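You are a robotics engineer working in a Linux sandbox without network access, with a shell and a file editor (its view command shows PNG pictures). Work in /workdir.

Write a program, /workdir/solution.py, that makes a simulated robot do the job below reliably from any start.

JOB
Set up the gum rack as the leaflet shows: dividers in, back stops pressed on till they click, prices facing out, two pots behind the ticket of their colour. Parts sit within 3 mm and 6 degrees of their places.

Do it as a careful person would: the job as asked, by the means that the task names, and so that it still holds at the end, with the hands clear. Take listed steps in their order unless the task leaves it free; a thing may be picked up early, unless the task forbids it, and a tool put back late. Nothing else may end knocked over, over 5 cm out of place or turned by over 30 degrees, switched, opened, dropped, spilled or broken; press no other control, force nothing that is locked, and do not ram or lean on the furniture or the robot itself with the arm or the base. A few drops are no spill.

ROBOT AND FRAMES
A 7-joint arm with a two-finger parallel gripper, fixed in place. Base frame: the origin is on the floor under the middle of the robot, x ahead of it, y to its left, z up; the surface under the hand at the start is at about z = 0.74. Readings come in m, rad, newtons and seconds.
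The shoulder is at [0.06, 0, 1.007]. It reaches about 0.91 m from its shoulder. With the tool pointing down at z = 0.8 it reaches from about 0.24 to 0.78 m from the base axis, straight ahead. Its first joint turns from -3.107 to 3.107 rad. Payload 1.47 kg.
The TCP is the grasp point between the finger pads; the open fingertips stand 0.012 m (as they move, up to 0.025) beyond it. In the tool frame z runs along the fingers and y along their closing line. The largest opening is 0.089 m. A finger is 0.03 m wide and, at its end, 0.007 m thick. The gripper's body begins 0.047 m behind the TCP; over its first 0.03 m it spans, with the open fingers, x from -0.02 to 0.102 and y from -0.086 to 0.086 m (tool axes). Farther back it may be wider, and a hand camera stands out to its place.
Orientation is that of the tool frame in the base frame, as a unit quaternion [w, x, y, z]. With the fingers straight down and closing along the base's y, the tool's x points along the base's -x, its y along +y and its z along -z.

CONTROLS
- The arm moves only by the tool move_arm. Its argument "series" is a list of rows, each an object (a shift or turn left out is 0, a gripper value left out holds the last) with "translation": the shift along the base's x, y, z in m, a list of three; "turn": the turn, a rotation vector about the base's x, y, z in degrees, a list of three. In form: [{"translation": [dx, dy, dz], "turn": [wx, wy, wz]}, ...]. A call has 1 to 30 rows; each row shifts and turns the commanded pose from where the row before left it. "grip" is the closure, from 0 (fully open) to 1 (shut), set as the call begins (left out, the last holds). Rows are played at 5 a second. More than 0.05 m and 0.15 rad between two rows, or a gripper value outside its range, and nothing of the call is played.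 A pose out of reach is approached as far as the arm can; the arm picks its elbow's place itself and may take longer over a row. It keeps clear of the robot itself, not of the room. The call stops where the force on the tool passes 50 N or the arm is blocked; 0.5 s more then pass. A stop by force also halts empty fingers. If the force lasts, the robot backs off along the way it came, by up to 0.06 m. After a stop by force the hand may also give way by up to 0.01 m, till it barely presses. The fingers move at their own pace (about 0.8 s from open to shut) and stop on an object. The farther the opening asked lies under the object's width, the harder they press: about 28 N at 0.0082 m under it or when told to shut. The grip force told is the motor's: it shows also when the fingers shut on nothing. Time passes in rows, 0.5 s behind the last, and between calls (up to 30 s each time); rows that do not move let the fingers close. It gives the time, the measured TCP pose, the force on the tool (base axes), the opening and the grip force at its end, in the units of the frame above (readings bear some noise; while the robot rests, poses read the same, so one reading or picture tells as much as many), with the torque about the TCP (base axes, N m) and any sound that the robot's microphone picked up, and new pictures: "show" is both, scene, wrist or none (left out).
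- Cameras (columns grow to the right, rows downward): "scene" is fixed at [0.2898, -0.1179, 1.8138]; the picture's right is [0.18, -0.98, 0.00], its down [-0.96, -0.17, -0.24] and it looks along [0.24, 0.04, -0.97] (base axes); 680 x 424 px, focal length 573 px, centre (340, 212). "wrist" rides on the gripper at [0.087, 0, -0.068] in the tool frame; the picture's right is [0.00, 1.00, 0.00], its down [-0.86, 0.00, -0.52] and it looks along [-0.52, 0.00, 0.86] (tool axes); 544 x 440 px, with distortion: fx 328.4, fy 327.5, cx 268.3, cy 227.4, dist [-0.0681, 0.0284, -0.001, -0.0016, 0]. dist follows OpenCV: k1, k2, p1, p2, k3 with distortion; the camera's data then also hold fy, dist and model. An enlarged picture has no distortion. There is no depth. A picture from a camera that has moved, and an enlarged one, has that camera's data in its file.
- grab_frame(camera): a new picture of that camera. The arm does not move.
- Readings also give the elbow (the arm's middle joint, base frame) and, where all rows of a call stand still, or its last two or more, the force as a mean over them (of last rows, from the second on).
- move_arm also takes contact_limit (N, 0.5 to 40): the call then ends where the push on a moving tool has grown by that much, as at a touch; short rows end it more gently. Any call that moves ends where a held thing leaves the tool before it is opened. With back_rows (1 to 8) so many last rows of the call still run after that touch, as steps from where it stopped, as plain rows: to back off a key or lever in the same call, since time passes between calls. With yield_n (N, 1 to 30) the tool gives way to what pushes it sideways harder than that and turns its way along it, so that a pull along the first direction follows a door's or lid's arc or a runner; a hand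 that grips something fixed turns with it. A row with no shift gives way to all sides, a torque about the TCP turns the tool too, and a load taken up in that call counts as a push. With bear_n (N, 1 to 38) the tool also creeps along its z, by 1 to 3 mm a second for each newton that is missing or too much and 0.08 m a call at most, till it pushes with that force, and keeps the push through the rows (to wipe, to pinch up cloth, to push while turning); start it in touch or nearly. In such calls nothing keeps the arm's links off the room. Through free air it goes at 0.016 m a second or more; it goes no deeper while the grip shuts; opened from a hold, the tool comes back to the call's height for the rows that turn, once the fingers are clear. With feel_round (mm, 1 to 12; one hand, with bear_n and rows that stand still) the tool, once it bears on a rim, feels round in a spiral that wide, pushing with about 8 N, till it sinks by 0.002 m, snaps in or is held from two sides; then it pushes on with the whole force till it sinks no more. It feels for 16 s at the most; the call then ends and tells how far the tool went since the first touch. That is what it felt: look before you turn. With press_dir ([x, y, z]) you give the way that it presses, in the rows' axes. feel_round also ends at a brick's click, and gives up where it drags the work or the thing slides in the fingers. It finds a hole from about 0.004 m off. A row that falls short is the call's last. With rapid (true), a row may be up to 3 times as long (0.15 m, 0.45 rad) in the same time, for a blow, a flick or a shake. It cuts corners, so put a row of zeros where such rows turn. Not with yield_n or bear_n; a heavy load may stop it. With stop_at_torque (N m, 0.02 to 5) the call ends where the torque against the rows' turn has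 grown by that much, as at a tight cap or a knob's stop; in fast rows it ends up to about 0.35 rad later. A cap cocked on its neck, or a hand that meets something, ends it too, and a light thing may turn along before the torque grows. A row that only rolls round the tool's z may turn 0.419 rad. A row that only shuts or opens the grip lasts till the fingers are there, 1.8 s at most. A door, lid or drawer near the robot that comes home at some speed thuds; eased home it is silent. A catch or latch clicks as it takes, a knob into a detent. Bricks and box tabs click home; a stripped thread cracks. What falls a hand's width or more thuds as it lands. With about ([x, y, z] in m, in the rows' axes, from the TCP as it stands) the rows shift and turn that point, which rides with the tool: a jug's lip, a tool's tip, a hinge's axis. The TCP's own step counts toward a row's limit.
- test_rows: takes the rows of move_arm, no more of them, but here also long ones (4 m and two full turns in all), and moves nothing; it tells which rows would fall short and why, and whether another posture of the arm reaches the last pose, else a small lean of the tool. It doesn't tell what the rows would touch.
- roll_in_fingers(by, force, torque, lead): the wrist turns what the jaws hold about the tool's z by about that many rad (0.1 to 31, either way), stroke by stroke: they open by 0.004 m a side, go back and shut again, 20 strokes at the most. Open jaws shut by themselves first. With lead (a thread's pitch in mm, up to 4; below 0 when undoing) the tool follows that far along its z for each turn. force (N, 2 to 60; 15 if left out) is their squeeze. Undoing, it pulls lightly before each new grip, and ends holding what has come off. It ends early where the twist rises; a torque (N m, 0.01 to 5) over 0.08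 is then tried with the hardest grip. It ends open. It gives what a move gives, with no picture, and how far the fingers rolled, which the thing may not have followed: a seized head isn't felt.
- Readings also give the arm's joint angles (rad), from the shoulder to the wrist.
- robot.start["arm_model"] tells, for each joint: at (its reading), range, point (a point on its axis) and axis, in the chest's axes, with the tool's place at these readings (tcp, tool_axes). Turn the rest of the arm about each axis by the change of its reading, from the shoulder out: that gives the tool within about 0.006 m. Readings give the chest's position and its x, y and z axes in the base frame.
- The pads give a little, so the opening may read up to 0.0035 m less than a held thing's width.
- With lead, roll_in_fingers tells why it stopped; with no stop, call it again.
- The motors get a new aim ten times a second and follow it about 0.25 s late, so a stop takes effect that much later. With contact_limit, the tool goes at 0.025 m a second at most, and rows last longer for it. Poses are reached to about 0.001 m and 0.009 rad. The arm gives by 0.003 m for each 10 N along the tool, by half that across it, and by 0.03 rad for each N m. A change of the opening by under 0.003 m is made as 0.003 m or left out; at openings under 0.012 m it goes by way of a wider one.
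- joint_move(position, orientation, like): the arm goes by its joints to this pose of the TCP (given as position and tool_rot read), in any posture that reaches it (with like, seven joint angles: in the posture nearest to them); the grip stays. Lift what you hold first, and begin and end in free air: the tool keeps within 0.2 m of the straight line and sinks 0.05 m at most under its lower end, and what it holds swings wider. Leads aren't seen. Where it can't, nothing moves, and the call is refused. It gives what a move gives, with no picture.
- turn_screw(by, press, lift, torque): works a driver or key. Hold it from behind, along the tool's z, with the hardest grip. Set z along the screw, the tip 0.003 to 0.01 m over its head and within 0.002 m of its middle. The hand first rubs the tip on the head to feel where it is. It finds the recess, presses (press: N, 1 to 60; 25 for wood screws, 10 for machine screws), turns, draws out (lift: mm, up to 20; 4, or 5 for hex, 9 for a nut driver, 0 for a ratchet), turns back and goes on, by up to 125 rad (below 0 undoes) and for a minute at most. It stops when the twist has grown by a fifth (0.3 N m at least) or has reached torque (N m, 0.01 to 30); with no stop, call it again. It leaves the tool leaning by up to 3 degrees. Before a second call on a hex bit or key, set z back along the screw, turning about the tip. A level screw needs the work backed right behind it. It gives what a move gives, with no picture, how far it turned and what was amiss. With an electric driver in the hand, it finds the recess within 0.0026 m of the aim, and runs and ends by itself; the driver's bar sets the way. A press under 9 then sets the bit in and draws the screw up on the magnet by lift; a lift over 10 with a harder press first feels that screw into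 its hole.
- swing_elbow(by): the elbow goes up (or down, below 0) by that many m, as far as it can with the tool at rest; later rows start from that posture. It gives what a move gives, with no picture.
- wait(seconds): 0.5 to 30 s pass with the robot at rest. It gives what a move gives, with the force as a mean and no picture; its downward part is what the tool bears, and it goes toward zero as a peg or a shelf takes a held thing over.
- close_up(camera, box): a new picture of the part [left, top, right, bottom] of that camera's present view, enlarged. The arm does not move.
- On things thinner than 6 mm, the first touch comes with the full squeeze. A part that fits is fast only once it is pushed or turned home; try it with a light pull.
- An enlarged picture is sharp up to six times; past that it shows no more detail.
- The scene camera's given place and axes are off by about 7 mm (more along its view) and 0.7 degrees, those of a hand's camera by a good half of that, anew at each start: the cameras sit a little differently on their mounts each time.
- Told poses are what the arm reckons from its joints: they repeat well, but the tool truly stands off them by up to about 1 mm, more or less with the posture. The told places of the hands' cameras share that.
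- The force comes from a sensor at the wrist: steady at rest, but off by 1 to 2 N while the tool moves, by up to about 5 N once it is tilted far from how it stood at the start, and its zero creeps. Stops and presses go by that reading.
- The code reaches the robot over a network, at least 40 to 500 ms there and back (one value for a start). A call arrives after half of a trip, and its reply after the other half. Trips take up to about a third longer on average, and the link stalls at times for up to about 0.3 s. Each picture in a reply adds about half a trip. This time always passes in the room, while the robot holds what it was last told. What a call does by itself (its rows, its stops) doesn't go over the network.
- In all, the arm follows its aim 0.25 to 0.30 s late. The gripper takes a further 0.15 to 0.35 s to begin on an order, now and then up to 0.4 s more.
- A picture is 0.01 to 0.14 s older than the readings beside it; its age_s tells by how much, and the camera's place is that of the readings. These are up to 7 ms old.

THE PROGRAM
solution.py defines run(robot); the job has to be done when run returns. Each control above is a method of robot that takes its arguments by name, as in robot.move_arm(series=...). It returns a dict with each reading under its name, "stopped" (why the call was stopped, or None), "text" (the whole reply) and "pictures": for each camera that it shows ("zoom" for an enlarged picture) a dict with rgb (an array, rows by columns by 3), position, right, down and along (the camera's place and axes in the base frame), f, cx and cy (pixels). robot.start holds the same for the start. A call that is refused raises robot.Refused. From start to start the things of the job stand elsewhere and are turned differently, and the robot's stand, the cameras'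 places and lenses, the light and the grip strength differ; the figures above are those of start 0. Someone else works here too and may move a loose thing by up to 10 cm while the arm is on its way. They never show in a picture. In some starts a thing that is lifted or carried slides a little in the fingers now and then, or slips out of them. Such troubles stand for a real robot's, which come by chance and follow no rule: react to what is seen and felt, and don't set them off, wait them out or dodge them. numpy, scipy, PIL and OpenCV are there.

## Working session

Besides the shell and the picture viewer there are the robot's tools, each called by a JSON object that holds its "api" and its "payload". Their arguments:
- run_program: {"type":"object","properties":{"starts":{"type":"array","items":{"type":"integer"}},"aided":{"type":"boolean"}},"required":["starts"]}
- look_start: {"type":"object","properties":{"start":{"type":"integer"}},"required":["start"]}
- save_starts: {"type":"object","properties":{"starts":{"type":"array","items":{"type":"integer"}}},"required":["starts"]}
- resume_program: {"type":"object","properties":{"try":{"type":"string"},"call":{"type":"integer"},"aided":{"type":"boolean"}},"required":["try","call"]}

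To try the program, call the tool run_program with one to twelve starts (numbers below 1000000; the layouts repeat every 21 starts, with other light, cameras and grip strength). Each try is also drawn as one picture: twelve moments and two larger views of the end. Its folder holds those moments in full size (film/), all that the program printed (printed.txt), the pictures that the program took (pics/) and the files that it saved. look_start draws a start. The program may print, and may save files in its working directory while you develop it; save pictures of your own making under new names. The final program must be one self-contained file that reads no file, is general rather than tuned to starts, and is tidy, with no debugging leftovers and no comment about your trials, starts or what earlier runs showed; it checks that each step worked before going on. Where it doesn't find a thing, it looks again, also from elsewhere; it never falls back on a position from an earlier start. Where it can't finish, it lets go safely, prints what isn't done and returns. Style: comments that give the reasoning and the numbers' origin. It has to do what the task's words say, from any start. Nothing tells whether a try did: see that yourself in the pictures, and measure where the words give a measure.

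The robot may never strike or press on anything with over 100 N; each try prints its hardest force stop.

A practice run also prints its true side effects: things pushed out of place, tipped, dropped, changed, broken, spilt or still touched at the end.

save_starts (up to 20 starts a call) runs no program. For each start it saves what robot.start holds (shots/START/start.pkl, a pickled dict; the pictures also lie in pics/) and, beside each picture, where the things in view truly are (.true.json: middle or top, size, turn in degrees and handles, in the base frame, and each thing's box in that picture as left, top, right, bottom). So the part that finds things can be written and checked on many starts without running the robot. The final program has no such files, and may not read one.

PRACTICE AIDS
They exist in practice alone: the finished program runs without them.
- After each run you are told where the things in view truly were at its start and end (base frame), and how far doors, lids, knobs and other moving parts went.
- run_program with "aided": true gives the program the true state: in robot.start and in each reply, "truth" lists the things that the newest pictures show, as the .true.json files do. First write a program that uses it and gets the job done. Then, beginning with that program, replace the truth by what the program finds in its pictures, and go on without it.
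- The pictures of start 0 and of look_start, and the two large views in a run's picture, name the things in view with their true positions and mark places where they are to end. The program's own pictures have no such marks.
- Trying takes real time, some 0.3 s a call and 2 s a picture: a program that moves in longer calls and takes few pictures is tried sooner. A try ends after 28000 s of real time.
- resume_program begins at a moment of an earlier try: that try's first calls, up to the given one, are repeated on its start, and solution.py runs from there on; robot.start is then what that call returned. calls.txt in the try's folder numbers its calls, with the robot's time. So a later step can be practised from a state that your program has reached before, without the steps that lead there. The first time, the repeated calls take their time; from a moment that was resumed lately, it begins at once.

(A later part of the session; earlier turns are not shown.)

```bash
cd /workdir; sed -n 760,1300p solution.py
```

```text
        if cost >= best:
            break
        total = cost + strain(option)
        if total < best:
            best, chosen = total, option
    return best, chosen


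class Arm:
    """Moves, pictures, and what the arm can reach without touching the leaflet."""

    def __init__(self, robot):
        self.robot, self.model = robot, robot.start["arm_model"]
        self.sounds = ""
        self.load = []                  # the pieces of the held part, in the tool frame
        self.load_width = 0.0
        self.note(robot.start)
        picture = robot.start["pictures"]["wrist"]
        axes = Rotation.from_matrix(np.transpose([picture[k] for k in ("right", "down", "along")]))
        self.mount = inv(self.tool) @ pose(picture["position"], axes.as_matrix())
        self.gain = np.ones(3)
        self.chest = np.array(robot.start["chest position"])
        shoulder, elbow, wrist = (np.array(self.model["point"][i]) for i in (1, 3, 5))
        self.shoulder = self.chest + shoulder
        self.span = norm(elbow - shoulder) + norm(wrist - elbow)
        self.wrist = np.array(self.model["tool_axes"]) @ (wrist - self.model["tcp"])
        self.level = 0.74               # the table; calibration refines it
        self.headroom = HEADROOM
        self.leaflet = None
        self.viewpoints = []            # where the camera has looked from in the present step

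    def note(self, reply):
        self.tool = pose(reply["position"],
                         Rotation.from_quat(np.roll(reply["tool_rot"], -1)).as_matrix())
        self.joints, self.opening = np.array(reply["joint angles"]), reply["gripper_width"]
        self.force, self.stopped = np.array(reply["contact_force"]), reply.get("stopped")
        self.sounds += str(reply.get("heard", ""))
        # A back stop held by its sides may settle 3 mm on to its ribs, but no part more.
        if self.load and ("left the tool" in str(self.stopped)
                          or self.opening < max(2 * MM, self.load_width - 5 * MM)):
            raise Slipped("it slipped out of the fingers")

    def look(self, zoom=1.0, at=None):
        """A picture of the hand camera, enlarged round the point `at`."""
        if zoom == 1:
            reply = self.robot.grab_frame(camera="wrist")
        else:
            wide = self.robot.start["pictures"]["wrist"]
            size = np.array(wide["rgb"].shape[1::-1])
            point = apply(inv(self.tool @ self.mount), at)
            spot = point[:2] / point[2] * wide["f"] + (wide["cx"], wide["cy"])
            corner = np.clip(spot - size / zoom / 2, 0, size - size / zoom)
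            box = np.r_[corner, corner + size / zoom]
            reply = self.robot.close_up(camera="wrist", box=box.tolist())
        picture = reply["pictures"]["wrist" if zoom == 1 else "zoom"]
        gain = table_gain(picture["rgb"])
        self.gain = self.gain if gain is None else gain
        return View(picture, self.tool, self.opening, self.mount, self.gain, self.load)

    # ---- reach

    def azimuth(self, place):
        return np.arctan2(place[1] - self.shoulder[1], place[0] - self.shoulder[0])

    def spare_reach(self, tool):
        """The wrist lies behind the TCP, and beside the tool's axis towards the shoulder."""
        x, y, z = apply(inv(tool), self.shoulder)
        return self.span - np.hypot(np.hypot(x, y) - norm(self.wrist[:2]), z - self.wrist[2])

    def outlook(self, azimuth, farther=0.0):
        """From here the camera looks straight down on a strip from 0.26 to 0.88 m out."""
        return (flat(*self.shoulder[:2], self.level, azimuth)
                @ hand((0.5 + farther, 0, 0.36), 0, 34 * DEG))

    def drawn_in(self, tool, by):
        angle = self.azimuth(tool[:3, 3])
        return flat(-by * np.cos(angle), -by * np.sin(angle)) @ tool

    def within_reach(self, tool, spare=9 * MM):
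        for _ in range(3):
            tool = self.drawn_in(tool, max(0.0, spare - self.spare_reach(tool)))
        return tool

    def links(self, joints):
        """The tool's pose at these joint angles, a point on each joint, and its axis."""
        model, chain, points, axes = self.model, pose(self.chest), [], []
        for point, axis, change in zip(np.array(model["point"]), unit(np.array(model["axis"])),
                                       joints - model["at"]):
            points.append(apply(chain, point))
            axes.append(chain[:3, :3] @ axis)
            chain = chain @ twist([*point, *(axis * change)]) @ pose(-point)
        tool = chain @ pose(model["tcp"], np.transpose(model["tool_axes"]))
        return tool, np.array(points), np.array(axes)

    def posture(self, tool):
        """The joint angles for this pose with the elbow on top; None if there are none."""
        if self.spare_reach(tool) < 6 * MM:
            return None
        azimuth = self.azimuth(tool[:3, 3])
        joints = np.array([azimuth, 0.2, 0, 1.6, 0, 1.3, wrap(azimuth - heading_of(tool))])
        for _ in range(30):
            now, points, axes = self.links(joints)
            miss = step_between(now, tool)
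            if norm(miss) < 2e-3:
                joints[6] = wrap(joints[6])
                return joints
            rates = np.hstack([np.cross(axes, now[:3, 3] - points), axes]).T
            rates[:, 2] = 0
            change = rates.T @ np.linalg.solve(rates @ rates.T + 1e-5 * np.eye(6), miss)
            joints += change / max(1, np.abs(change).max() / 0.4)
        return None

    def clearance(self, tool, load=None, hand=True):
        """How far hand and load stay from the leaflet."""
        if self.leaflet is None:
            return 1.0
        corners = [piece.corners for piece in bodies(self.load if load is None else load)]
        points = np.vstack([HAND_POINTS] * hand + corners)
        return gap(LEAFLET, apply(inv(self.leaflet) @ tool, points))

    def strain(self, tool, load=None):
        """0 for an easy pose, about 1 for each margin that is nearly used up, else infinite."""
        room = self.clearance(tool, load)
        joints = self.posture(tool) if room > 3 * MM else None
        if joints is None:
            return np.inf
        limits = np.array(self.model["range"])
        slack = np.minimum(joints - limits[:, 0], limits[:, 1] - joints)
        # A straight wrist (sixth joint at 0) turns unsteadily, the more so the farther the fifth
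        # joint has to swing it round. The wrist is 50 mm thick.
        bend = joints[5] - 0.2 * abs(joints[4])
        if (slack.min() < 0.1 or bend < 0.15
                or self.links(joints)[1][5, 2] < self.level + HEADROOM + 0.05):
            return np.inf
        return (shortfall(room, 0.03) + shortfall(self.spare_reach(tool), 0.035)
                + shortfall(slack[6], 0.8) + shortfall(bend, 0.5))

    # ---- moves

    def play(self, steps, **options):
        rows = [{"translation": step[:3].tolist(), "turn": (step[3:] / DEG).tolist()}
                for step in steps]
        self.note(self.robot.move_arm(series=rows, **options))

    def follow(self, path, pace=ROW_SHIFT, **options):
        """Goes straight from pose to pose, `pace` a row. False if the robot stopped it."""
        steps = []
        for start, end in zip([self.tool] + path, path):
            step = step_between(start, end)
            count = int(max(norm(step[:3]) / pace, norm(step[3:]) / ROW_TURN) + 0.99) or 1
            steps += [step / count] * count
        steps.append(STILL)
        for first in range(0, len(steps), 30):
            self.play(steps[first:first + 30], **options)
            if self.stopped:
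                return False
        return True

    def creep(self, goal, pace=5 * MM):
        """Goes to `goal` slowly enough to stop at a touch. False if it did."""
        return self.follow([goal], pace, contact_limit=TOUCH)

    def rub(self, shift, force, pace=2 * MM):
        """Slides the tool along the level part of `shift` while it bears down with this force."""
        count = int(norm(shift[:2]) / pace) + 1
        steps = [np.r_[shift[:2] / count, 0, 0, 0, 0]] * count
        for first in range(0, count, 30):
            self.play(steps[first:first + 30], bear_n=force, press_dir=[0, 0, -1])

    def grip(self, opening):
        self.play([STILL], grip=float(np.clip(1 - opening / FULL_OPENING, 0, 1)))

    def aloft(self, tool):
        """The pose, raised until hand and load clear all that stands on the table."""
        corners = np.vstack([HAND_CORNERS] + [piece.corners for piece in bodies(self.load)])
        lowest = apply(tool, corners)[:, 2].min()
        return self.within_reach(raised(tool, max(0.0, self.level + self.headroom - lowest)))

    def travel(self, goal, tolerance=10):
        """Up and across to above `goal`, turning the way that keeps the last joint in range.
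        The tolerance is in steps of the grid."""
        start, end = self.aloft(self.tool), self.aloft(goal)
        joints = self.posture(end)
        if joints is None:
            raise Trouble("it is out of reach")
        # The heading is about the azimuth less the last joint's angle.
        turn = self.azimuth(end[:3, 3]) - self.azimuth(start[:3, 3]) - joints[6] + self.joints[6]
        turn += wrap(heading_of(end) - heading_of(start) - turn)
        first, last = (untwist(inv(hand(tool[:3, 3], heading_of(tool))) @ tool)
                       for tool in (start, end))
        count = int(max(norm(step_between(start, end)[:3]) / ROW_SHIFT,
                        (abs(turn) + norm(last - first)) / ROW_TURN)) + 1
        shares = np.arange(1, count) / count
        across = [hand(start[:3, 3] * (1 - t) + end[:3, 3] * t, heading_of(start) + turn * t)
                  @ twist(first * (1 - t) + last * t) for t in shares]
        wanted = min(0.025, self.clearance(start), self.clearance(end)) - MM
        for bow in np.arange(0, 0.25, 0.03):        # bow the way towards the robot if need be
            path = [self.aloft(self.drawn_in(tool, bow * np.sin(np.pi * t) ** 0.5))
                    for tool, t in zip(across, shares)] + [end]
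            if min(map(self.clearance, path)) >= wanted:
                break
        # A pose given twice is a pause, so that the lagging arm does not cut that corner.
        up = [start] * 2 if norm(step_between(self.tool, start)) > 2 * MM else []
        if not self.follow(up + path):
            raise Trouble(f"the arm was {self.stopped}")
        self.sit_up(end)
        if self.off(end) > 3:
            self.follow([end])
        if self.off(end) > tolerance:
            raise Trouble("the arm does not get to where it is sent")

    def off(self, tool):
        """By how many steps of its grid the arm misses a pose."""
        return np.abs(step_between(self.tool, tool) / GRID).max()

    def by_joints(self, tool):
        joints = self.posture(tool)
        turn = np.roll(Rotation.from_matrix(tool[:3, :3]).as_quat(), 1)
        if joints is not None:
            with contextlib.suppress(self.robot.Refused):
                self.note(self.robot.joint_move(position=tool[:3, 3].tolist(),
                                                orientation=turn.tolist(), like=joints.tolist()))

    def sit_up(self, tool):
        """In straight moves the elbow wanders sideways and the wrist can flip over, until some
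        joint is at its end. A move by the joints undoes that. It swings the hand about, so the
        hand first rises, and draws back from the leaflet, as far as that takes."""
        for _ in range(4):
            joints = self.posture(tool)
            if joints is None or np.abs(joints - self.joints).max() < 0.3:
                return
            way = [self.links(each)[0] for each in np.linspace(self.joints, joints, 13)]
            way = [self.tool @ inv(way[0]) @ each for each in way]      # the model is 6 mm off
            sink = max(self.aloft(each)[2, 3] - each[2, 3] for each in way)
            near = min(map(self.clearance, way)) < min(0.02, 0.7 * self.clearance(tool))
            if sink < 8 * MM and not near:
                break
            tool = self.within_reach(raised(self.drawn_in(tool, 0.05 * near), sink))
            self.follow([tool])
        self.by_joints(tool)

    def go_and_look(self, tool, zoom=1.0, at=None):
        self.travel(tool, np.inf)       # a picture comes with the pose that it was taken from
        return self.look(zoom, at)

    def view(self, target, distance=0.3, sides=(), zoom=1.0):
        """A picture with the point `target` a little above its middle, if possible taken
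        well from one of the `sides` (level directions from the target). Edges that chance to
        line up would mislead again, so a second look is taken from elsewhere."""
        ray = self.mount[:3, :3] @ unit(np.array([0, -0.15, 1]))
        ahead = flat(*-(self.mount[:3, 3] + distance * ray))
        options = []
        for turn, lean in itertools.product(np.arange(-150, 151, 15) * DEG,
                                            np.arange(0, 61, 10) * DEG):
            tool = hand(target, self.azimuth(target) + turn, lean) @ ahead
            cost = 0.1 * abs(turn + self.joints[6]) + 0.1 * abs(turn) + lean * (0.5 + abs(turn))
            if len(sides):
                cost += 10 * max(0.0, 0.42 - max(-np.dot(sides, tool[:3, :3] @ ray)))
            cost += sum(apart(tool @ self.mount, other) < 0.03 for other in self.viewpoints)
            options.append((cost, tool))
        _, tool = easiest(options, lambda tool: self.strain(self.aloft(tool))
                          + 20 * norm(step_between(tool, self.aloft(tool))))
        if tool is None:
            raise Trouble("it cannot be looked at")
        self.viewpoints.append(tool @ self.mount)
        return self.go_and_look(tool, zoom, target)


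# ---------------------------------------------------------------- the parts

HALF_TURN = tipped(z=180)
ALL_ROUND = np.arange(0, 360, 12) * DEG
FIXED = 1e-5                    # the spread of what is known
WIDER = 14                      # mm; the jaws open this much wider than the part
SLIGHT = 8 * DEG                # a part that leans less than this counts as upright
# A flat part that lies is stood up against a low wall: laid over its edge at the first slope
# (degrees), and its foot pushed in until it has the second. At 85 it would rock back.
ASLANT, STEEP, PUSH_IN = 33, 78, 30 * MM
HOVER = 45 * MM                 # from this far back the hand makes straight for a part


@dataclass(eq=False)
class Sought:
    """A thing that stands on the table (see Plan.find). A stand has slots for a part."""
    name: str
    count: int
    shape: list
    colour: int
    size: float
    height: float
    turns: np.ndarray
    slots: list = ()
    part: list = ()


@dataclass
class Fit:
    """How a part's foot enters its place, in millimetres."""
    depth: float        # from this height over the place it can catch
    marks: list         # points that have to meet the place ...
    play: tuple         # ... within so much along x and y


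@dataclass(eq=False)
class Goal:
    """A place for a part."""
    holder: Sought      # the deck or a stand; None for the bare table
    seat: np.ndarray    # an upright frame at the part's foot, in the holder's frame
    rest: np.ndarray    # the part's pose in that frame
    fit: Fit = None     # if the part is to go in, and not merely to be set down

    def is_wall(self):
        return self.holder is not None and self.fit is None


@dataclass(eq=False)
class Grip:
    """A way to hold a part."""
    tool: np.ndarray    # the tool's pose and ...
    pinch: np.ndarray   # ... the point between the pads, in the part's frame
    width: float
    opening: float      # on the way in and out
    by_tips: bool       # whether only the fingers' very tips get hold
    roll: float = 0.0   # by this much the part is rocked as the pads close ...
    slew: float = 0.0   # ... or turned on the ground, in degrees
    seats: bool = False     # whether the part can go on the deck like this
    cost: float = 0.0
    hover: float = HOVER    # 0 if the hand comes straight down


@dataclass(eq=False)
class Kind:
    """A kind of part."""
    name: str
    shape: list
    colour: int
    source: Sought      # the part itself, or the stand that it comes in
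    twins: list         # the turns that leave it as it was
    fit: Fit
    grips: list


def grips(point, axis, width, leans=(1, 0), rolls=(0,), wider=WIDER, cost=0.0, by_tips=False):
    """The grips from all round at a point (mm), closing along an axis of the part. Those
    within `leans` (degrees from straight above) can seat it."""
    across = {"x": tipped(z=90), "y": np.eye(4), "z": tipped(x=90)}[axis]
    point, reach, found = np.array(point) * MM, finger_reach(width * MM), []
    for heading, lean, roll in itertools.product((0, np.pi), range(-180, 180, 5), rolls):
        turn = across @ hand((0, 0, 0), heading, lean * DEG)
        pad = (0, 0, reach - 10 * MM)
        if by_tips:     # the part lies flat, so the tips just skim the table, nearly level
            pad = (14 * MM * np.sign(round(turn[1, 0] * turn[1, 2], 3)), 0, reach - 0.7 * MM)
            if abs(turn[1, 2]) < np.cos(11 * DEG):
                continue
        # A slant takes up room along some 50 mm of the fingers.
        opening = min((width + wider + 50 * abs(roll) * DEG) * MM, FULL_OPENING)
        found.append(Grip(pose(point) @ turn @ inv(pose(pad)), point, width * MM, opening, by_tips,
                          roll=roll * DEG, seats=leans[0] <= lean <= leans[1],
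                          cost=cost + 6 * abs(roll) * DEG))
    return found


def edge_grips(point, axis, width, cost=0.0):
    """Grips by the edges of a flat part that lies; for tight places also with the jaws barely
    wider, or askew, for which the 30 mm wide fingers need 6 mm more."""
    return [replace(grip, slew=slew)
            for wider, slew, more in ((10, 0, 0), (5, 0, 0.5), (11, -10, 3), (11, 10, 3))
            for grip in grips(point, axis, width, wider=wider, cost=cost + more, by_tips=True)]


def gripping(part, grip):
    """The tool's pose for taking a part. One that leans a little is set straight by the pads."""
    pinch = pose(apply(part, grip.pinch))
    tool = pinch @ tipped(z=grip.slew) @ inv(pinch) @ part @ grip.tool
    slope = np.arcsin(tool[2, 1])
    if abs(slope) > SLIGHT:
        return tool
    about = hand(pinch[:3, 3], heading_of(tool))
    return about @ twist([0, 0, 0, slope + grip.roll, 0, 0]) @ inv(about) @ tool


def backed(tool, by=HOVER):
    return tool @ flat(0, 0, -by)


def resting(shape, turn):
    """The pose in which the turned shape rests on the origin."""
    x, y, _ = apply(turn, middle_of(shape))
    return flat(-x, -y, -heights(shape, turn)[0]) @ turn


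def settled(shape, part):
    """The pose, turned about the part's middle until the nearest large face is down."""
    hull = ConvexHull(apply(part, corners_of(shape)))
    sides = hull.points[hull.simplices[:, 1:]] - hull.points[hull.simplices[:, :1]]
    areas = norm(np.cross(sides[:, 0], sides[:, 1]), axis=1) / 2
    normals = hull.equations[areas > 30 * MM ** 2, :3]
    turn = Rotation.align_vectors([(0, 0, -1)], [normals[normals[:, 2].argmin()]])[0].as_matrix()
    middle = apply(part, middle_of(shape))
    return pose(middle, turn) @ pose(-middle) @ part


THE_DECK = Sought("deck", 1, DECK, DARK, 0.2, 0.012, ALL_ROUND)
DIVIDERS = Sought("divider stand", 1, DIVIDER_STAND, WOOD, 0.15, 0.022, ALL_ROUND[:15],
                  DIVIDER_SLOTS, DIVIDER)
PRICES = Sought("ticket stand", 1, TICKET_STAND, WOOD, 0.09, 0.022, ALL_ROUND[:15],
                TICKET_SLOTS, TICKETS[OTHER])
STOPS = Sought("back stop", 3, BACK_STOP, ORANGE, 0.05, 0.03, ALL_ROUND)

# A flat part can rock by about 6 degrees in its stand, which gains 20 mm of reach. The high
# grips and those that cannot seat a part are for picking it up after a fall.
ROCKING = range(-6, 7, 2)
A_DIVIDER = Kind(
    "divider", DIVIDER, WHITE, DIVIDERS, [np.eye(4), HALF_TURN],
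    Fit(RAIL_TOP - SEAT, [(-83, 0, 0), (83, 0, 0)], (0.8, 0.6)),
    grips((0, 0, 32), "y", 4, (-10, 40), ROCKING) + grips((0, 0, 38), "y", 4, (25, 40), ROCKING)
    + grips((0, 0, 40), "y", 4, (-10, 40), cost=0.8)
    + grips((0, 0, 46), "y", 4, (-5, 5), wider=8, cost=3)
    + [grip for x in (0, 35, 62) for grip in edge_grips((x, 0, 21.9), "z", 43.7, x / 100)])
A_STOP = Kind(
    "back stop", BACK_STOP, ORANGE, STOPS, [np.eye(4)],
    Fit(STUD_TOP - SEAT, [(0, -7, 0), (0, 12, 0)], (0.6, 0.55)),
    grips((0, -18, 48), "y", 5, (0, 10)) + grips((0, -18, 48), "x", 44)
    + [grip for pinch in (((0, -18, 53), "y", 5), ((-11, -18, 50), "y", 5), ((11, -18, 50), "y", 5),
                          ((0, -2, 19), "x", 44), ((0, -10, 12), "x", 44), ((0, 10, 5.5), "z", 11),
                          ((-11, -18, 31), "z", 62), ((11, -18, 31), "z", 62))
       for grip in grips(*pinch, rolls=range(-20, 21, 10))])
TICKET_GRIPS = (grips((0, 0, 36), "y", 4, (-10, 40), ROCKING)
                + grips((0, 0, 41), "y", 4, (25, 40), ROCKING)
                + grips((0, 0, 42), "y", 4, (-10, 20), cost=0.8)
                + [grip for x in (-9, 9) for z in (15, 34) for grip in grips((x, 0, z), "y", 4)]
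                + edge_grips((0, 0, 24), "x", 46) + edge_grips((0, 0, 24), "z", 48))
A_TICKET = {colour: Kind(f"{name} ticket", TICKETS[colour], colour, PRICES, [np.eye(4)],
                         Fit(RAIL_TOP - SEAT, [(-23, 0, 0), (23, 0, 0)], (0.7, 0.6)), TICKET_GRIPS)
            for colour, name in FLAVOURS.items()}
POT_GRIPS = (grips((0, 0, 75.5), "y", 34.6, (-10, 40)) + grips((0, 0, 32), "y", 50.5)
             + grips((0, 0, 40.2), "z", 80.4))
A_POT = {colour: Kind(f"{name} pot", POTS[colour], colour,
                      Sought(f"{name} pot", 2, POTS[colour], colour, 0.04, 0.06, [0]),
                      [tipped(z=angle) for angle in range(0, 360, 15)],
                      Fit(62, [(0, 0, 0), (0, 0, 50)], (1.0, 2.0)), POT_GRIPS)
         for colour, name in FLAVOURS.items()}
ALL_SOUGHT = [THE_DECK, DIVIDERS, PRICES, STOPS] + [kind.source for kind in A_POT.values()]


def is_flat(kind):
    return bool(kind.source.slots)


def is_ticket(kind):
    return kind.source is PRICES


def is_pot(kind):
    return kind in A_POT.values()


def leaning_places(holder, turn):
    """Goals for holding a flat part aslant over a side of the deck or a stand, with 6 mm or
    more of it beyond that edge. The seat's y points into the side."""
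    rest = flat(0, -33 * MM, 6 * MM) @ tipped(x=ASLANT - 90) @ turn
    goals = []
    for piece, yaw in itertools.product(bodies(holder.shape), range(0, 360, 90)):
        corners = apply(tipped(z=-yaw), piece.corners)
        low, high = corners.min(axis=0) - piece.radius, corners.max(axis=0) + piece.radius
        goals += [Goal(holder, tipped(z=yaw) @ flat(x, low[1]), rest)
                  for x in np.arange(low[0] + 0.025, high[0] - 0.025, 0.014) if high[2] > 0.02]
    return goals


def steps_for(lanes):
    """(kind, goal) in the leaflet's order; `lanes` are the flavours from the left."""
    def step(kind, x, y, yaw=0):
        seat = flat(x * MM, y * MM, SEAT * MM, yaw * DEG)
        return kind, Goal(THE_DECK, seat, np.eye(4), kind.fit)

    pairs = list(zip(LANES, lanes))
    # Pots are turned so that the fingers open across the lane, where there is room.
    return ([step(A_DIVIDER, x, 2.5, 90) for x in NOTCHES]
            + [step(A_STOP, x, 53) for x in LANES]
            + [step(A_TICKET[colour], x, -87.5) for x, colour in pairs]
            + [step(A_POT[colour], x, y, 90) for y in (6, -45.8) for x, colour in pairs])


def grid(xs, ys, zs):
    return np.array(list(itertools.product(xs, ys, zs))) * MM


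def shows_colour(view, kind, part):
    """Whether the part's colour shows on its top, which is never in the shade. A ticket's top
    is only some 4 pixels wide and blurs at its rims, so it is sought that far to either side."""
    points = apply(part, edge_points(kind.shape, MM))
    top = points[points[:, 2] > points[:, 2].max() - 3 * MM]
    shifts = np.outer(range(-4, 5) if is_ticket(kind) else [0], MM * part[:3, 1])
    labels = view.labels_at((top + top.mean(axis=0)) / 2 + shifts[:, None])
    return (labels == kind.colour).any(axis=0).sum() > 0.6 * (labels != UNSEEN).all(axis=0).sum()


def right_way_round(views, kind, ticket, covers):
    """A ticket's outline looks alike in eight ways; its white label tells them apart. Returns
    the pose that suits the views best, or None if they show neither face."""
    middle, face = middle_of(kind.shape), grid(range(-21, 22, 2), [0], range(3, 46, 2))
    label = ((np.abs(face[:, 0]) < LABEL_HALF * MM)
             & (np.abs(2 * face[:, 2] / MM - LABEL_FOOT - LABEL_TOP) < LABEL_TOP - LABEL_FOOT))
    scored = []
    for flip, angle in itertools.product((np.eye(4), HALF_TURN), (0, 180, 90, 270)):
        twin, right = ticket @ pose(middle) @ tipped(y=angle) @ flip @ pose(-middle), []
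        for view in views:
            towards = unit(apply(inv(twin), view.eye) - middle)[1]
            points = apply(twin, face + (0, 2 * MM * np.sign(towards), 0))
            labels = view.labels_at(points)
            # In the shade the blue ticket is as dull as the table, and white as dark as the deck.
            plain = np.isin(labels, [kind.colour] + [TABLE] * (kind.colour == BLUEBERRY))
            seen = (plain | np.isin(labels, (WHITE, DARK, WOOD))) & (abs(towards) > 0.15)
            for piece in covers:
                seen &= ~piece.hides(points + 4 * MM * unit(view.eye - points), view.eye, MM)
            right += list((plain != (label & (towards < 0)))[seen])
        # A plain back tells nothing of up and down, so then the pose stays as it was given.
        if len(right) > 100:
            scored.append((np.mean(right) + 0.05 * (angle == 0), twin))
    return max(scored, key=lambda item: item[0], default=(0, None))[1]


# ---------------------------------------------------------------- the scene

class Scene:
    """What is known to stand on the table, and the looking that keeps it up to date."""

    def __init__(self, arm):
        self.arm = arm
        self.spots = {sought: [] for sought in ALL_SOUGHT}      # where things were last seen
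        # The parts in the deck and in the stands, as (shape, pose in the holder's frame).
        self.inside = {sought: [(sought.part, slot) for slot in sought.slots]
                       for sought in ALL_SOUGHT}

    def frame(self, holder):
        return np.eye(4) if holder is None else self.spots[holder][0]

    def seat(self, goal):
        return self.frame(goal.holder) @ goal.seat
```

{"api": "run_program", "payload": {"starts": [262,263,264,265,266,267,268,269,270,271,272], "aided": false}}

```text
start 262: the program ran to its end; ended at 1043 s after 576 calls; force stops 0; side effects: none; picture: runs/040_start262/film.png
truly, at the start (base frame, m): lane deck middle [0.428, -0.077, 0.752], turned -105.0 degrees; lane divider middle [0.641, 0.219, 0.772], turned -89.0 degrees; lane divider middle [0.642, 0.185, 0.772], turned -89.0 degrees; lane divider middle [0.643, 0.151, 0.772], turned -89.0 degrees; lane divider middle [0.643, 0.117, 0.772], turned -89.0 degrees; mint price ticket middle [0.626, 0.305, 0.774], turned -91.0 degrees; mint gum pot middle [0.708, -0.347, 0.78], turned -7.0 degrees; mint gum pot middle [0.648, -0.173, 0.78], turned -19.0 degrees; peach price ticket middle [0.674, 0.305, 0.774], turned -91.0 degrees; peach gum pot middle [0.617, -0.272, 0.78], turned 11.0 degrees; peach gum pot middle [0.593, -0.478, 0.78], turned -19.0 degrees; blueberry price ticket middle [0.578, 0.306, 0.774], turned -91.0 degrees; blueberry gum pot middle [0.609, -0.367, 0.78], turned -6.0 degrees; blueberry gum pot middle [0.515, -0.348, 0.78], turned 44.0 degrees; back stop middle [0.468, 0.248, 0.771], turned -114.0 degrees; back stop middle [0.671, 0.412, 0.771], turned -67.0 degrees
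truly, at the end (base frame, m): lane deck middle [0.427, -0.078, 0.752], turned -105.0 degrees; lane divider middle [0.405, -0.169, 0.773], turned -106.0 degrees; lane divider middle [0.421, -0.109, 0.773], turned -105.0 degrees; lane divider middle [0.438, -0.049, 0.773], turned -106.0 degrees; lane divider middle [0.454, 0.011, 0.773], turned -105.0 degrees; mint price ticket middle [0.359, 0.005, 0.775], turned -105.0 degrees; mint gum pot middle [0.4, -0.006, 0.792], turned 7.0 degrees; mint gum pot middle [0.45, -0.021, 0.792], turned -18.0 degrees; peach price ticket middle [0.342, -0.055, 0.775], turned -105.0 degrees; peach gum pot middle [0.433, -0.079, 0.792], turned 27.0 degrees; peach gum pot middle [0.383, -0.066, 0.792], turned 10.0 degrees; blueberry price ticket middle [0.326, -0.114, 0.775], turned -105.0 degrees; blueberry gum pot middle [0.367, -0.126, 0.792], turned 8.0 degrees; blueberry gum pot middle [0.417, -0.14, 0.792], turned 58.0 degrees; back stop middle [0.461, -0.152, 0.782], turned -105.0 degrees; back stop middle [0.478, -0.092, 0.782], turned -106.0 degrees
The rack is set up.

start 263: the program ran to its end; ended at 939 s after 629 calls; force stops 0; side effects: none; picture: runs/040_start263/film.png
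truly, at the start (base frame, m): lane deck middle [0.458, 0.03, 0.752], turned 108.0 degrees; lane divider middle [0.547, 0.319, 0.772], turned -92.0 degrees; lane divider middle [0.545, 0.285, 0.772], turned -92.0 degrees; lane divider middle [0.544, 0.251, 0.772], turned -92.0 degrees; lane divider middle [0.543, 0.217, 0.772], turned -92.0 degrees; mint price ticket middle [0.637, 0.402, 0.774], turned -93.0 degrees; mint gum pot middle [0.671, -0.38, 0.78], turned -11.0 degrees; mint gum pot middle [0.516, -0.15, 0.78], turned -22.0 degrees; peach price ticket middle [0.685, 0.4, 0.774], turned -93.0 degrees; peach gum pot middle [0.7, -0.078, 0.78], turned 48.0 degrees; peach gum pot middle [0.456, -0.337, 0.78], turned 19.0 degrees; blueberry price ticket middle [0.589, 0.405, 0.774], turned -93.0 degrees; blueberry gum pot middle [0.629, -0.272, 0.78], turned 14.0 degrees; blueberry gum pot middle [0.422, -0.206, 0.78], turned 43.0 degrees; back stop middle [0.452, 0.507, 0.771], turned -120.0 degrees; back stop middle [0.645, 0.517, 0.771], turned -74.0 degrees
truly, at the end (base frame, m): lane deck middle [0.456, 0.029, 0.752], turned 107.0 degrees; lane divider middle [0.426, 0.117, 0.773], turned -73.0 degrees; lane divider middle [0.444, 0.057, 0.773], turned -73.0 degrees; lane divider middle [0.463, -0.002, 0.773], turned -73.0 degrees; lane divider middle [0.48, -0.061, 0.773], turned -73.0 degrees; mint price ticket middle [0.557, -0.005, 0.775], turned 107.0 degrees; mint gum pot middle [0.519, -0.017, 0.792], turned 35.0 degrees; mint gum pot middle [0.469, -0.033, 0.792], turned 9.0 degrees; peach price ticket middle [0.538, 0.055, 0.775], turned 107.0 degrees; peach gum pot middle [0.501, 0.042, 0.792], turned 64.0 degrees; peach gum pot middle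 [0.45, 0.028, 0.792], turned 82.0 degrees; blueberry price ticket middle [0.521, 0.114, 0.775], turned 107.0 degrees; blueberry gum pot middle [0.483, 0.102, 0.792], turned 61.0 degrees; blueberry gum pot middle [0.432, 0.087, 0.792], turned 89.0 degrees; back stop middle [0.423, -0.046, 0.782], turned 107.0 degrees; back stop middle [0.387, 0.072, 0.782], turned 107.0 degrees
The rack is set up.

start 264: the program ran to its end; ended at 986 s after 594 calls; force stops 0; side effects: none; picture: runs/040_start264/film.png
truly, at the start (base frame, m): lane deck middle [0.655, -0.016, 0.752], turned 101.0 degrees; lane divider middle [0.672, 0.241, 0.772], turned -90.0 degrees; lane divider middle [0.673, 0.207, 0.772], turned -90.0 degrees; lane divider middle [0.673, 0.173, 0.772], turned -90.0 degrees; lane divider middle [0.673, 0.139, 0.772], turned -90.0 degrees; mint price ticket middle [0.502, 0.339, 0.774], turned -104.0 degrees; mint gum pot middle [0.526, -0.454, 0.78], turned 6.0 degrees; mint gum pot middle [0.478, -0.14, 0.78], turned -107.0 degrees; peach price ticket middle [0.549, 0.327, 0.774], turned -104.0 degrees; peach gum pot middle [0.626, -0.221, 0.78], turned 35.0 degrees; peach gum pot middle [0.428, -0.288, 0.78], turned -39.0 degrees; blueberry price ticket middle [0.456, 0.35, 0.774], turned -104.0 degrees; blueberry gum pot middle [0.668, -0.329, 0.78], turned 15.0 degrees; blueberry gum pot middle [0.508, -0.324, 0.78], turned -6.0 degrees; back stop middle [0.484, 0.443, 0.771], turned -65.0 degrees; back stop middle [0.771, 0.382, 0.771], turned -69.0 degrees
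truly, at the end (base frame, m): lane deck middle [0.655, -0.016, 0.752], turned 101.0 degrees; lane divider middle [0.636, 0.076, 0.773], turned -79.0 degrees; lane divider middle [0.647, 0.014, 0.773], turned -79.0 degrees; lane divider middle [0.659, -0.047, 0.773], turned -79.0 degrees; lane divider middle [0.67, -0.108, 0.773], turned -79.0 degrees; mint price ticket middle [0.751, -0.061, 0.775], turned 101.0 degrees; mint gum pot middle [0.712, -0.068, 0.792], turned 60.0 degrees; mint gum pot middle [0.661, -0.078, 0.792], turned -82.0 degrees; peach price ticket middle [0.741, 0.001, 0.775], turned 102.0 degrees; peach gum pot middle [0.7, -0.008, 0.792], turned 59.0 degrees; peach gum pot middle [0.649, -0.016, 0.792], turned 15.0 degrees; blueberry price ticket middle [0.728, 0.061, 0.775], turned 101.0 degrees; blueberry gum pot middle [0.689, 0.054, 0.792], turned 56.0 degrees; blueberry gum pot middle [0.638, 0.044, 0.792], turned 35.0 degrees; back stop middle [0.614, -0.086, 0.782], turned 101.0 degrees; back stop middle [0.591, 0.035, 0.782], turned 100.0 degrees
The rack is set up.

start 265: the program ran to its end; ended at 902 s after 564 calls; force stops 0; side effects: none; picture: runs/040_start265/film.png
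truly, at the start (base frame, m): lane deck middle [0.473, -0.06, 0.752], turned 12.0 degrees; lane divider middle [0.648, 0.216, 0.772], turned -93.0 degrees; lane divider middle [0.646, 0.182, 0.772], turned -93.0 degrees; lane divider middle [0.644, 0.148, 0.772], turned -93.0 degrees; lane divider middle [0.642, 0.114, 0.772], turned -93.0 degrees; mint price ticket middle [0.583, 0.301, 0.774], turned -95.0 degrees; mint gum pot middle [0.664, -0.503, 0.78], turned -37.0 degrees; mint gum pot middle [0.424, -0.249, 0.78], turned 3.0 degrees; peach price ticket middle [0.631, 0.296, 0.774], turned -95.0 degrees; peach gum pot middle [0.528, -0.232, 0.78], turned 38.0 degrees; peach gum pot middle [0.418, -0.447, 0.78], turned -25.0 degrees; blueberry price ticket middle [0.535, 0.305, 0.774], turned -95.0 degrees; blueberry gum pot middle [0.61, -0.386, 0.78], turned 60.0 degrees; blueberry gum pot middle [0.614, -0.289, 0.78], turned 33.0 degrees; back stop middle [0.4, 0.304, 0.771], turned -109.0 degrees; back stop middle [0.741, 0.36, 0.771], turned -123.0 degrees
truly, at the end (base frame, m): lane deck middle [0.471, -0.06, 0.752], turned 12.0 degrees; lane divider middle [0.562, -0.038, 0.773], turned 12.0 degrees; lane divider middle [0.501, -0.05, 0.773], turned 12.0 degrees; lane divider middle [0.44, -0.063, 0.773], turned 12.0 degrees; lane divider middle [0.38, -0.076, 0.773], turned 12.0 degrees; mint price ticket middle [0.429, -0.157, 0.775], turned 12.0 degrees; mint gum pot middle [0.42, -0.116, 0.792], turned -70.0 degrees; mint gum pot middle [0.41, -0.067, 0.792], turned -46.0 degrees; peach price ticket middle [0.49, -0.146, 0.775], turned 12.0 degrees; peach gum pot middle [0.471, -0.054, 0.792], turned -10.0 degrees; peach gum pot middle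 [0.481, -0.104, 0.792], turned -57.0 degrees; blueberry price ticket middle [0.55, -0.131, 0.775], turned 12.0 degrees; blueberry gum pot middle [0.541, -0.091, 0.792], turned -168.0 degrees; blueberry gum pot middle [0.53, -0.041, 0.792], turned -15.0 degrees; back stop middle [0.4, -0.021, 0.782], turned 13.0 degrees; back stop middle [0.521, 0.005, 0.782], turned 13.0 degrees
The rack is set up.

start 266: the program ran to its end; ended at 895 s after 553 calls; force stops 0; side effects: none; picture: runs/040_start266/film.png
truly, at the start (base frame, m): lane deck middle [0.547, -0.059, 0.752], turned -86.0 degrees; lane divider middle [0.63, 0.212, 0.772], turned -85.0 degrees; lane divider middle [0.633, 0.178, 0.772], turned -85.0 degrees; lane divider middle [0.636, 0.144, 0.772], turned -85.0 degrees; lane divider middle [0.638, 0.111, 0.772], turned -85.0 degrees; mint price ticket middle [0.605, 0.298, 0.774], turned -82.0 degrees; mint gum pot middle [0.693, -0.43, 0.78], turned -116.0 degrees; mint gum pot middle [0.431, -0.255, 0.78], turned -48.0 degrees; peach price ticket middle [0.653, 0.304, 0.774], turned -82.0 degrees; peach gum pot middle [0.68, -0.24, 0.78], turned -9.0 degrees; peach gum pot middle [0.42, -0.434, 0.78], turned -127.0 degrees; blueberry price ticket middle [0.558, 0.291, 0.774], turned -82.0 degrees; blueberry gum pot middle [0.645, -0.343, 0.78], turned 76.0 degrees; blueberry gum pot middle [0.564, -0.279, 0.78], turned 14.0 degrees; back stop middle [0.39, 0.258, 0.771], turned -87.0 degrees; back stop middle [0.744, 0.301, 0.771], turned -114.0 degrees
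truly, at the end (base frame, m): lane deck middle [0.547, -0.059, 0.752], turned -86.0 degrees; lane divider middle [0.557, -0.152, 0.773], turned -86.0 degrees; lane divider middle [0.553, -0.09, 0.773], turned -86.0 degrees; lane divider middle [0.548, -0.028, 0.773], turned -86.0 degrees; lane divider middle [0.543, 0.035, 0.773], turned -86.0 degrees; mint price ticket middle [0.456, -0.004, 0.775], turned -86.0 degrees; mint gum pot middle [0.496, 0.0, 0.792], turned -82.0 degrees; mint gum pot middle [0.549, 0.002, 0.792], turned -12.0 degrees; peach price ticket middle [0.46, -0.066, 0.775], turned -86.0 degrees; peach gum pot middle [0.503, -0.063, 0.792], turned 11.0 degrees; peach gum pot middle [0.554, -0.059, 0.792], turned -77.0 degrees; blueberry price ticket middle [0.465, -0.128, 0.775], turned -86.0 degrees; blueberry gum pot middle [0.507, -0.124, 0.792], turned 112.0 degrees; blueberry gum pot middle [0.558, -0.12, 0.792], turned 48.0 degrees; back stop middle [0.595, 0.006, 0.782], turned -86.0 degrees; back stop middle [0.605, -0.117, 0.782], turned -86.0 degrees
The rack is set up.

start 267: the program ran to its end; ended at 1225 s after 686 calls; force stops 0; side effects: none; picture: runs/040_start267/film.png
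truly, at the start (base frame, m): lane deck middle [0.634, 0.007, 0.752], turned 1.0 degrees; lane divider middle [0.628, 0.266, 0.772], turned -88.0 degrees; lane divider middle [0.629, 0.232, 0.772], turned -88.0 degrees; lane divider middle [0.63, 0.198, 0.772], turned -88.0 degrees; lane divider middle [0.631, 0.164, 0.772], turned -88.0 degrees; mint price ticket middle [0.573, 0.354, 0.774], turned -91.0 degrees; mint gum pot middle [0.755, -0.403, 0.78], turned -70.0 degrees; mint gum pot middle [0.646, -0.151, 0.78], turned -40.0 degrees; peach price ticket middle [0.621, 0.354, 0.774], turned -91.0 degrees; peach gum pot middle [0.531, -0.202, 0.78], turned 20.0 degrees; peach gum pot middle [0.517, -0.39, 0.78], turned 28.0 degrees; blueberry price ticket middle [0.525, 0.355, 0.774], turned -91.0 degrees; blueberry gum pot middle [0.682, -0.316, 0.78], turned 52.0 degrees; blueberry gum pot middle [0.405, -0.233, 0.78], turned 19.0 degrees; back stop middle [0.422, 0.331, 0.771], turned -106.0 degrees; back stop middle [0.767, 0.404, 0.771], turned -117.0 degrees
truly, at the end (base frame, m): lane deck middle [0.63, 0.004, 0.752], turned 1.0 degrees; lane divider middle [0.723, 0.009, 0.773], turned 1.0 degrees; lane divider middle [0.661, 0.008, 0.773], turned 1.0 degrees; lane divider middle [0.599, 0.006, 0.773], turned 1.0 degrees; lane divider middle [0.537, 0.005, 0.773], turned 2.0 degrees; mint price ticket middle [0.571, -0.084, 0.775], turned 1.0 degrees; mint gum pot middle [0.57, -0.042, 0.792], turned 51.0 degrees; mint gum pot middle [0.568, 0.01, 0.792], turned 65.0 degrees; peach price ticket middle [0.632, -0.082, 0.775], turned 1.0 degrees; peach gum pot middle [0.629, 0.01, 0.792], turned -37.0 degrees; peach gum pot middle [0.63, -0.041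, 0.792], turned -15.0 degrees; blueberry price ticket middle [0.694, -0.082, 0.775], turned 1.0 degrees; blueberry gum pot middle [0.694, -0.039, 0.792], turned 173.0 degrees; blueberry gum pot middle [0.691, 0.012, 0.792], turned -39.0 degrees; back stop middle [0.567, 0.056, 0.782], turned 2.0 degrees; back stop middle [0.691, 0.059, 0.782], turned 1.0 degrees
The rack is set up.

start 268: the program ran to its end; ended at 1131 s after 655 calls; force stops 0; side effects: none; picture: runs/040_start268/film.png
truly, at the start (base frame, m): lane deck middle [0.64, -0.068, 0.752], turned 81.0 degrees; lane divider middle [0.636, 0.206, 0.772], turned -99.0 degrees; lane divider middle [0.631, 0.172, 0.772], turned -99.0 degrees; lane divider middle [0.626, 0.139, 0.772], turned -99.0 degrees; lane divider middle [0.621, 0.105, 0.772], turned -99.0 degrees; mint price ticket middle [0.682, 0.304, 0.774], turned -90.0 degrees; mint gum pot middle [0.505, -0.523, 0.78], turned -113.0 degrees; mint gum pot middle [0.467, -0.12, 0.78], turned -35.0 degrees; peach price ticket middle [0.73, 0.303, 0.774], turned -90.0 degrees; peach gum pot middle [0.69, -0.26, 0.78], turned 60.0 degrees; peach gum pot middle [0.409, -0.38, 0.78], turned 6.0 degrees; blueberry price ticket middle [0.634, 0.304, 0.774], turned -90.0 degrees; blueberry gum pot middle [0.693, -0.363, 0.78], turned 19.0 degrees; blueberry gum pot middle [0.604, -0.267, 0.78], turned 42.0 degrees; back stop middle [0.529, 0.3, 0.771], turned -99.0 degrees; back stop middle [0.66, 0.41, 0.771], turned -77.0 degrees
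truly, at the end (base frame, m): lane deck middle [0.639, -0.067, 0.752], turned 81.0 degrees; lane divider middle [0.653, 0.026, 0.773], turned -99.0 degrees; lane divider middle [0.642, -0.038, 0.773], turned -99.0 degrees; lane divider middle [0.632, -0.097, 0.773], turned -99.0 degrees; lane divider middle [0.622, -0.159, 0.773], turned -99.0 degrees; mint price ticket middle [0.716, -0.142, 0.775], turned 81.0 degrees; mint gum pot middle [0.675, -0.137, 0.792], turned -75.0 degrees; mint gum pot middle [0.623, -0.128, 0.792], turned -29.0 degrees; peach price ticket middle [0.726, -0.081, 0.775], turned 80.0 degrees; peach gum pot middle [0.685, -0.076, 0.791], turned 65.0 degrees; peach gum pot middle [0.633, -0.067, 0.791], turned 42.0 degrees; blueberry price ticket middle [0.734, -0.02, 0.775], turned 81.0 degrees; blueberry gum pot middle [0.696, -0.014, 0.792], turned -100.0 degrees; blueberry gum pot middle [0.642, -0.004, 0.791], turned 60.0 degrees; back stop middle [0.577, -0.12, 0.782], turned 80.0 degrees; back stop middle [0.597, 0.002, 0.782], turned 80.0 degrees
The rack is set up.

start 269: the program ran to its end; ended at 930 s after 578 calls; force stops 0; side effects: none; picture: runs/040_start269/film.png
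truly, at the start (base frame, m): lane deck middle [0.457, 0.032, 0.752], turned -83.0 degrees; lane divider middle [0.646, 0.306, 0.772], turned -93.0 degrees; lane divider middle [0.644, 0.272, 0.772], turned -93.0 degrees; lane divider middle [0.642, 0.238, 0.772], turned -93.0 degrees; lane divider middle [0.64, 0.204, 0.772], turned -93.0 degrees; mint price ticket middle [0.561, 0.393, 0.774], turned -99.0 degrees; mint gum pot middle [0.601, -0.394, 0.78], turned -25.0 degrees; mint gum pot middle [0.445, -0.15, 0.78], turned -29.0 degrees; peach price ticket middle [0.608, 0.386, 0.774], turned -99.0 degrees; peach gum pot middle [0.741, -0.131, 0.78], turned 46.0 degrees; peach gum pot middle [0.483, -0.315, 0.78], turned -14.0 degrees; blueberry price ticket middle [0.513, 0.4, 0.774], turned -99.0 degrees; blueberry gum pot middle [0.635, -0.187, 0.78], turned 81.0 degrees; blueberry gum pot middle [0.535, -0.134, 0.78], turned 40.0 degrees; back stop middle [0.417, 0.445, 0.771], turned -62.0 degrees; back stop middle [0.651, 0.531, 0.771], turned -90.0 degrees
truly, at the end (base frame, m): lane deck middle [0.456, 0.031, 0.752], turned -83.0 degrees; lane divider middle [0.469, -0.061, 0.773], turned -83.0 degrees; lane divider middle [0.463, 0.0, 0.773], turned -83.0 degrees; lane divider middle [0.455, 0.062, 0.773], turned -83.0 degrees; lane divider middle [0.447, 0.124, 0.773], turned -83.0 degrees; mint price ticket middle [0.36, 0.082, 0.775], turned -83.0 degrees; mint gum pot middle [0.403, 0.088, 0.792], turned 12.0 degrees; mint gum pot middle [0.454, 0.093, 0.792], turned -7.0 degrees; peach price ticket middle [0.37, 0.02, 0.775], turned -83.0 degrees; peach gum pot middle [0.411, 0.026, 0.792], turned 69.0 degrees; peach gum pot middle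 [0.463, 0.032, 0.792], turned 24.0 degrees; blueberry price ticket middle [0.377, -0.042, 0.775], turned -83.0 degrees; blueberry gum pot middle [0.419, -0.036, 0.792], turned 103.0 degrees; blueberry gum pot middle [0.47, -0.03, 0.792], turned 61.0 degrees; back stop middle [0.501, 0.099, 0.782], turned -83.0 degrees; back stop middle [0.516, -0.024, 0.782], turned -83.0 degrees
The rack is set up.

start 270: the program ran to its end; ended at 1029 s after 604 calls; force stops 0; side effects: none; picture: runs/040_start270/film.png
truly, at the start (base frame, m): lane deck middle [0.526, -0.035, 0.752], turned 92.0 degrees; lane divider middle [0.581, 0.252, 0.772], turned -98.0 degrees; lane divider middle [0.576, 0.218, 0.772], turned -98.0 degrees; lane divider middle [0.571, 0.185, 0.772], turned -98.0 degrees; lane divider middle [0.567, 0.151, 0.772], turned -98.0 degrees; mint price ticket middle [0.541, 0.344, 0.774], turned -83.0 degrees; mint gum pot middle [0.709, -0.301, 0.78], turned 6.0 degrees; mint gum pot middle [0.445, -0.199, 0.78], turned -25.0 degrees; peach price ticket middle [0.588, 0.35, 0.774], turned -83.0 degrees; peach gum pot middle [0.554, -0.205, 0.78], turned -1.0 degrees; peach gum pot middle [0.523, -0.408, 0.78], turned 18.0 degrees; blueberry price ticket middle [0.493, 0.338, 0.774], turned -83.0 degrees; blueberry gum pot middle [0.611, -0.354, 0.78], turned 42.0 degrees; blueberry gum pot middle [0.449, -0.3, 0.78], turned 2.0 degrees; back stop middle [0.416, 0.31, 0.771], turned -63.0 degrees; back stop middle [0.716, 0.456, 0.771], turned -104.0 degrees
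truly, at the end (base frame, m): lane deck middle [0.526, -0.035, 0.752], turned 92.0 degrees; lane divider middle [0.521, 0.058, 0.773], turned -88.0 degrees; lane divider middle [0.523, -0.004, 0.773], turned -88.0 degrees; lane divider middle [0.525, -0.066, 0.773], turned -88.0 degrees; lane divider middle [0.527, -0.128, 0.773], turned -88.0 degrees; mint price ticket middle [0.616, -0.094, 0.775], turned 92.0 degrees; mint gum pot middle [0.576, -0.096, 0.792], turned 37.0 degrees; mint gum pot middle [0.524, -0.098, 0.792], turned 6.0 degrees; peach price ticket middle [0.613, -0.031, 0.775], turned 92.0 degrees; peach gum pot middle [0.521, -0.036, 0.792], turned 16.0 degrees; peach gum pot middle [0.573, -0.033, 0.792], turned 65.0 degrees; blueberry price ticket middle [0.612, 0.031, 0.775], turned 92.0 degrees; blueberry gum pot middle [0.571, 0.029, 0.792], turned 75.0 degrees; blueberry gum pot middle [0.519, 0.027, 0.792], turned 49.0 degrees; back stop middle [0.475, -0.099, 0.782], turned 91.0 degrees; back stop middle [0.471, 0.025, 0.782], turned 92.0 degrees
The rack is set up.

start 271: the program ran to its end; ended at 1575 s after 501 calls; force stops 0; side effects: none; picture: runs/040_start271/film.png
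truly, at the start (base frame, m): lane deck middle [0.482, -0.068, 0.752], turned 107.0 degrees; lane divider middle [0.549, 0.194, 0.772], turned -91.0 degrees; lane divider middle [0.549, 0.16, 0.772], turned -91.0 degrees; lane divider middle [0.548, 0.126, 0.772], turned -91.0 degrees; lane divider middle [0.548, 0.092, 0.772], turned -91.0 degrees; mint price ticket middle [0.603, 0.279, 0.774], turned -82.0 degrees; mint gum pot middle [0.689, -0.456, 0.78], turned -176.0 degrees; mint gum pot middle [0.5, -0.241, 0.78], turned -9.0 degrees; peach price ticket middle [0.651, 0.286, 0.774], turned -82.0 degrees; peach gum pot middle [0.692, -0.306, 0.78], turned 17.0 degrees; peach gum pot middle [0.581, -0.495, 0.78], turned -81.0 degrees; blueberry price ticket middle [0.556, 0.273, 0.774], turned -82.0 degrees; blueberry gum pot middle [0.605, -0.38, 0.78], turned 50.0 degrees; blueberry gum pot middle [0.462, -0.359, 0.78], turned 32.0 degrees; back stop middle [0.408, 0.37, 0.771], turned -109.0 degrees; back stop middle [0.783, 0.353, 0.771], turned -108.0 degrees
truly, at the end (base frame, m): lane deck middle [0.482, -0.068, 0.752], turned 107.0 degrees; lane divider middle [0.609, -0.055, 0.76], turned -163.0 degrees; lane divider middle [0.5, 0.178, 0.772], turned -113.0 degrees; lane divider middle [0.485, 0.143, 0.772], turned -113.0 degrees; lane divider middle [0.472, 0.116, 0.772], turned -113.0 degrees; mint price ticket middle [0.603, 0.279, 0.774], turned -82.0 degrees; mint gum pot middle [0.689, -0.456, 0.78], turned -176.0 degrees; mint gum pot middle [0.5, -0.241, 0.78], turned -9.0 degrees; peach price ticket middle [0.651, 0.286, 0.774], turned -82.0 degrees; peach gum pot middle [0.692, -0.306, 0.78], turned 17.0 degrees; peach gum pot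 middle [0.581, -0.495, 0.78], turned -81.0 degrees; blueberry price ticket middle [0.556, 0.273, 0.774], turned -82.0 degrees; blueberry gum pot middle [0.605, -0.38, 0.78], turned 50.0 degrees; blueberry gum pot middle [0.462, -0.359, 0.78], turned 32.0 degrees; back stop middle [0.354, 0.388, 0.76], turned -109.0 degrees; back stop middle [0.783, 0.353, 0.771], turned -108.0 degrees
Not done: divider, divider, divider, divider, back stop, back stop, back stop, mint ticket, peach ticket, blueberry ticket, mint pot, peach pot, blueberry pot, mint pot, peach pot, blueberry pot (the divider has tipped in the fingers).

start 272: the program ran to its end; ended at 1112 s after 656 calls; force stops 0; side effects: none; picture: runs/040_start272/film.png
truly, at the start (base frame, m): lane deck middle [0.655, 0.004, 0.752], turned 2.0 degrees; lane divider middle [0.426, 0.276, 0.772], turned -72.0 degrees; lane divider middle [0.437, 0.244, 0.772], turned -72.0 degrees; lane divider middle [0.448, 0.211, 0.772], turned -72.0 degrees; lane divider middle [0.458, 0.179, 0.772], turned -72.0 degrees; mint price ticket middle [0.593, 0.381, 0.774], turned -81.0 degrees; mint gum pot middle [0.69, -0.402, 0.78], turned -10.0 degrees; mint gum pot middle [0.428, -0.085, 0.78], turned -50.0 degrees; peach price ticket middle [0.64, 0.388, 0.774], turned -81.0 degrees; peach gum pot middle [0.625, -0.174, 0.78], turned 34.0 degrees; peach gum pot middle [0.414, -0.311, 0.78], turned -5.0 degrees; blueberry price ticket middle [0.545, 0.374, 0.774], turned -81.0 degrees; blueberry gum pot middle [0.715, -0.274, 0.78], turned 45.0 degrees; blueberry gum pot middle [0.592, -0.254, 0.78], turned 7.0 degrees; back stop middle [0.449, 0.482, 0.771], turned -62.0 degrees; back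 stop middle [0.762, 0.414, 0.771], turned -65.0 degrees
truly, at the end (base frame, m): lane deck middle [0.655, 0.004, 0.752], turned 2.0 degrees; lane divider middle [0.748, 0.009, 0.773], turned 2.0 degrees; lane divider middle [0.686, 0.008, 0.773], turned 2.0 degrees; lane divider middle [0.624, 0.006, 0.773], turned 2.0 degrees; lane divider middle [0.562, 0.004, 0.773], turned 2.0 degrees; mint price ticket middle [0.596, -0.085, 0.775], turned 2.0 degrees; mint gum pot middle [0.595, -0.043, 0.792], turned 111.0 degrees; mint gum pot middle [0.593, 0.009, 0.792], turned 77.0 degrees; peach price ticket middle [0.658, -0.083, 0.775], turned 2.0 degrees; peach gum pot middle [0.657, -0.041, 0.792], turned -38.0 degrees; peach gum pot middle [0.655, 0.01, 0.792], turned -48.0 degrees; blueberry price ticket middle [0.72, -0.081, 0.775], turned 2.0 degrees; blueberry gum pot middle [0.718, -0.039, 0.792], turned -14.0 degrees; blueberry gum pot middle [0.716, 0.013, 0.792], turned -50.0 degrees; back stop middle [0.653, 0.057, 0.782], turned 2.0 degrees; back stop middle [0.715, 0.059, 0.782], turned 2.0 degrees
The rack is set up.
```

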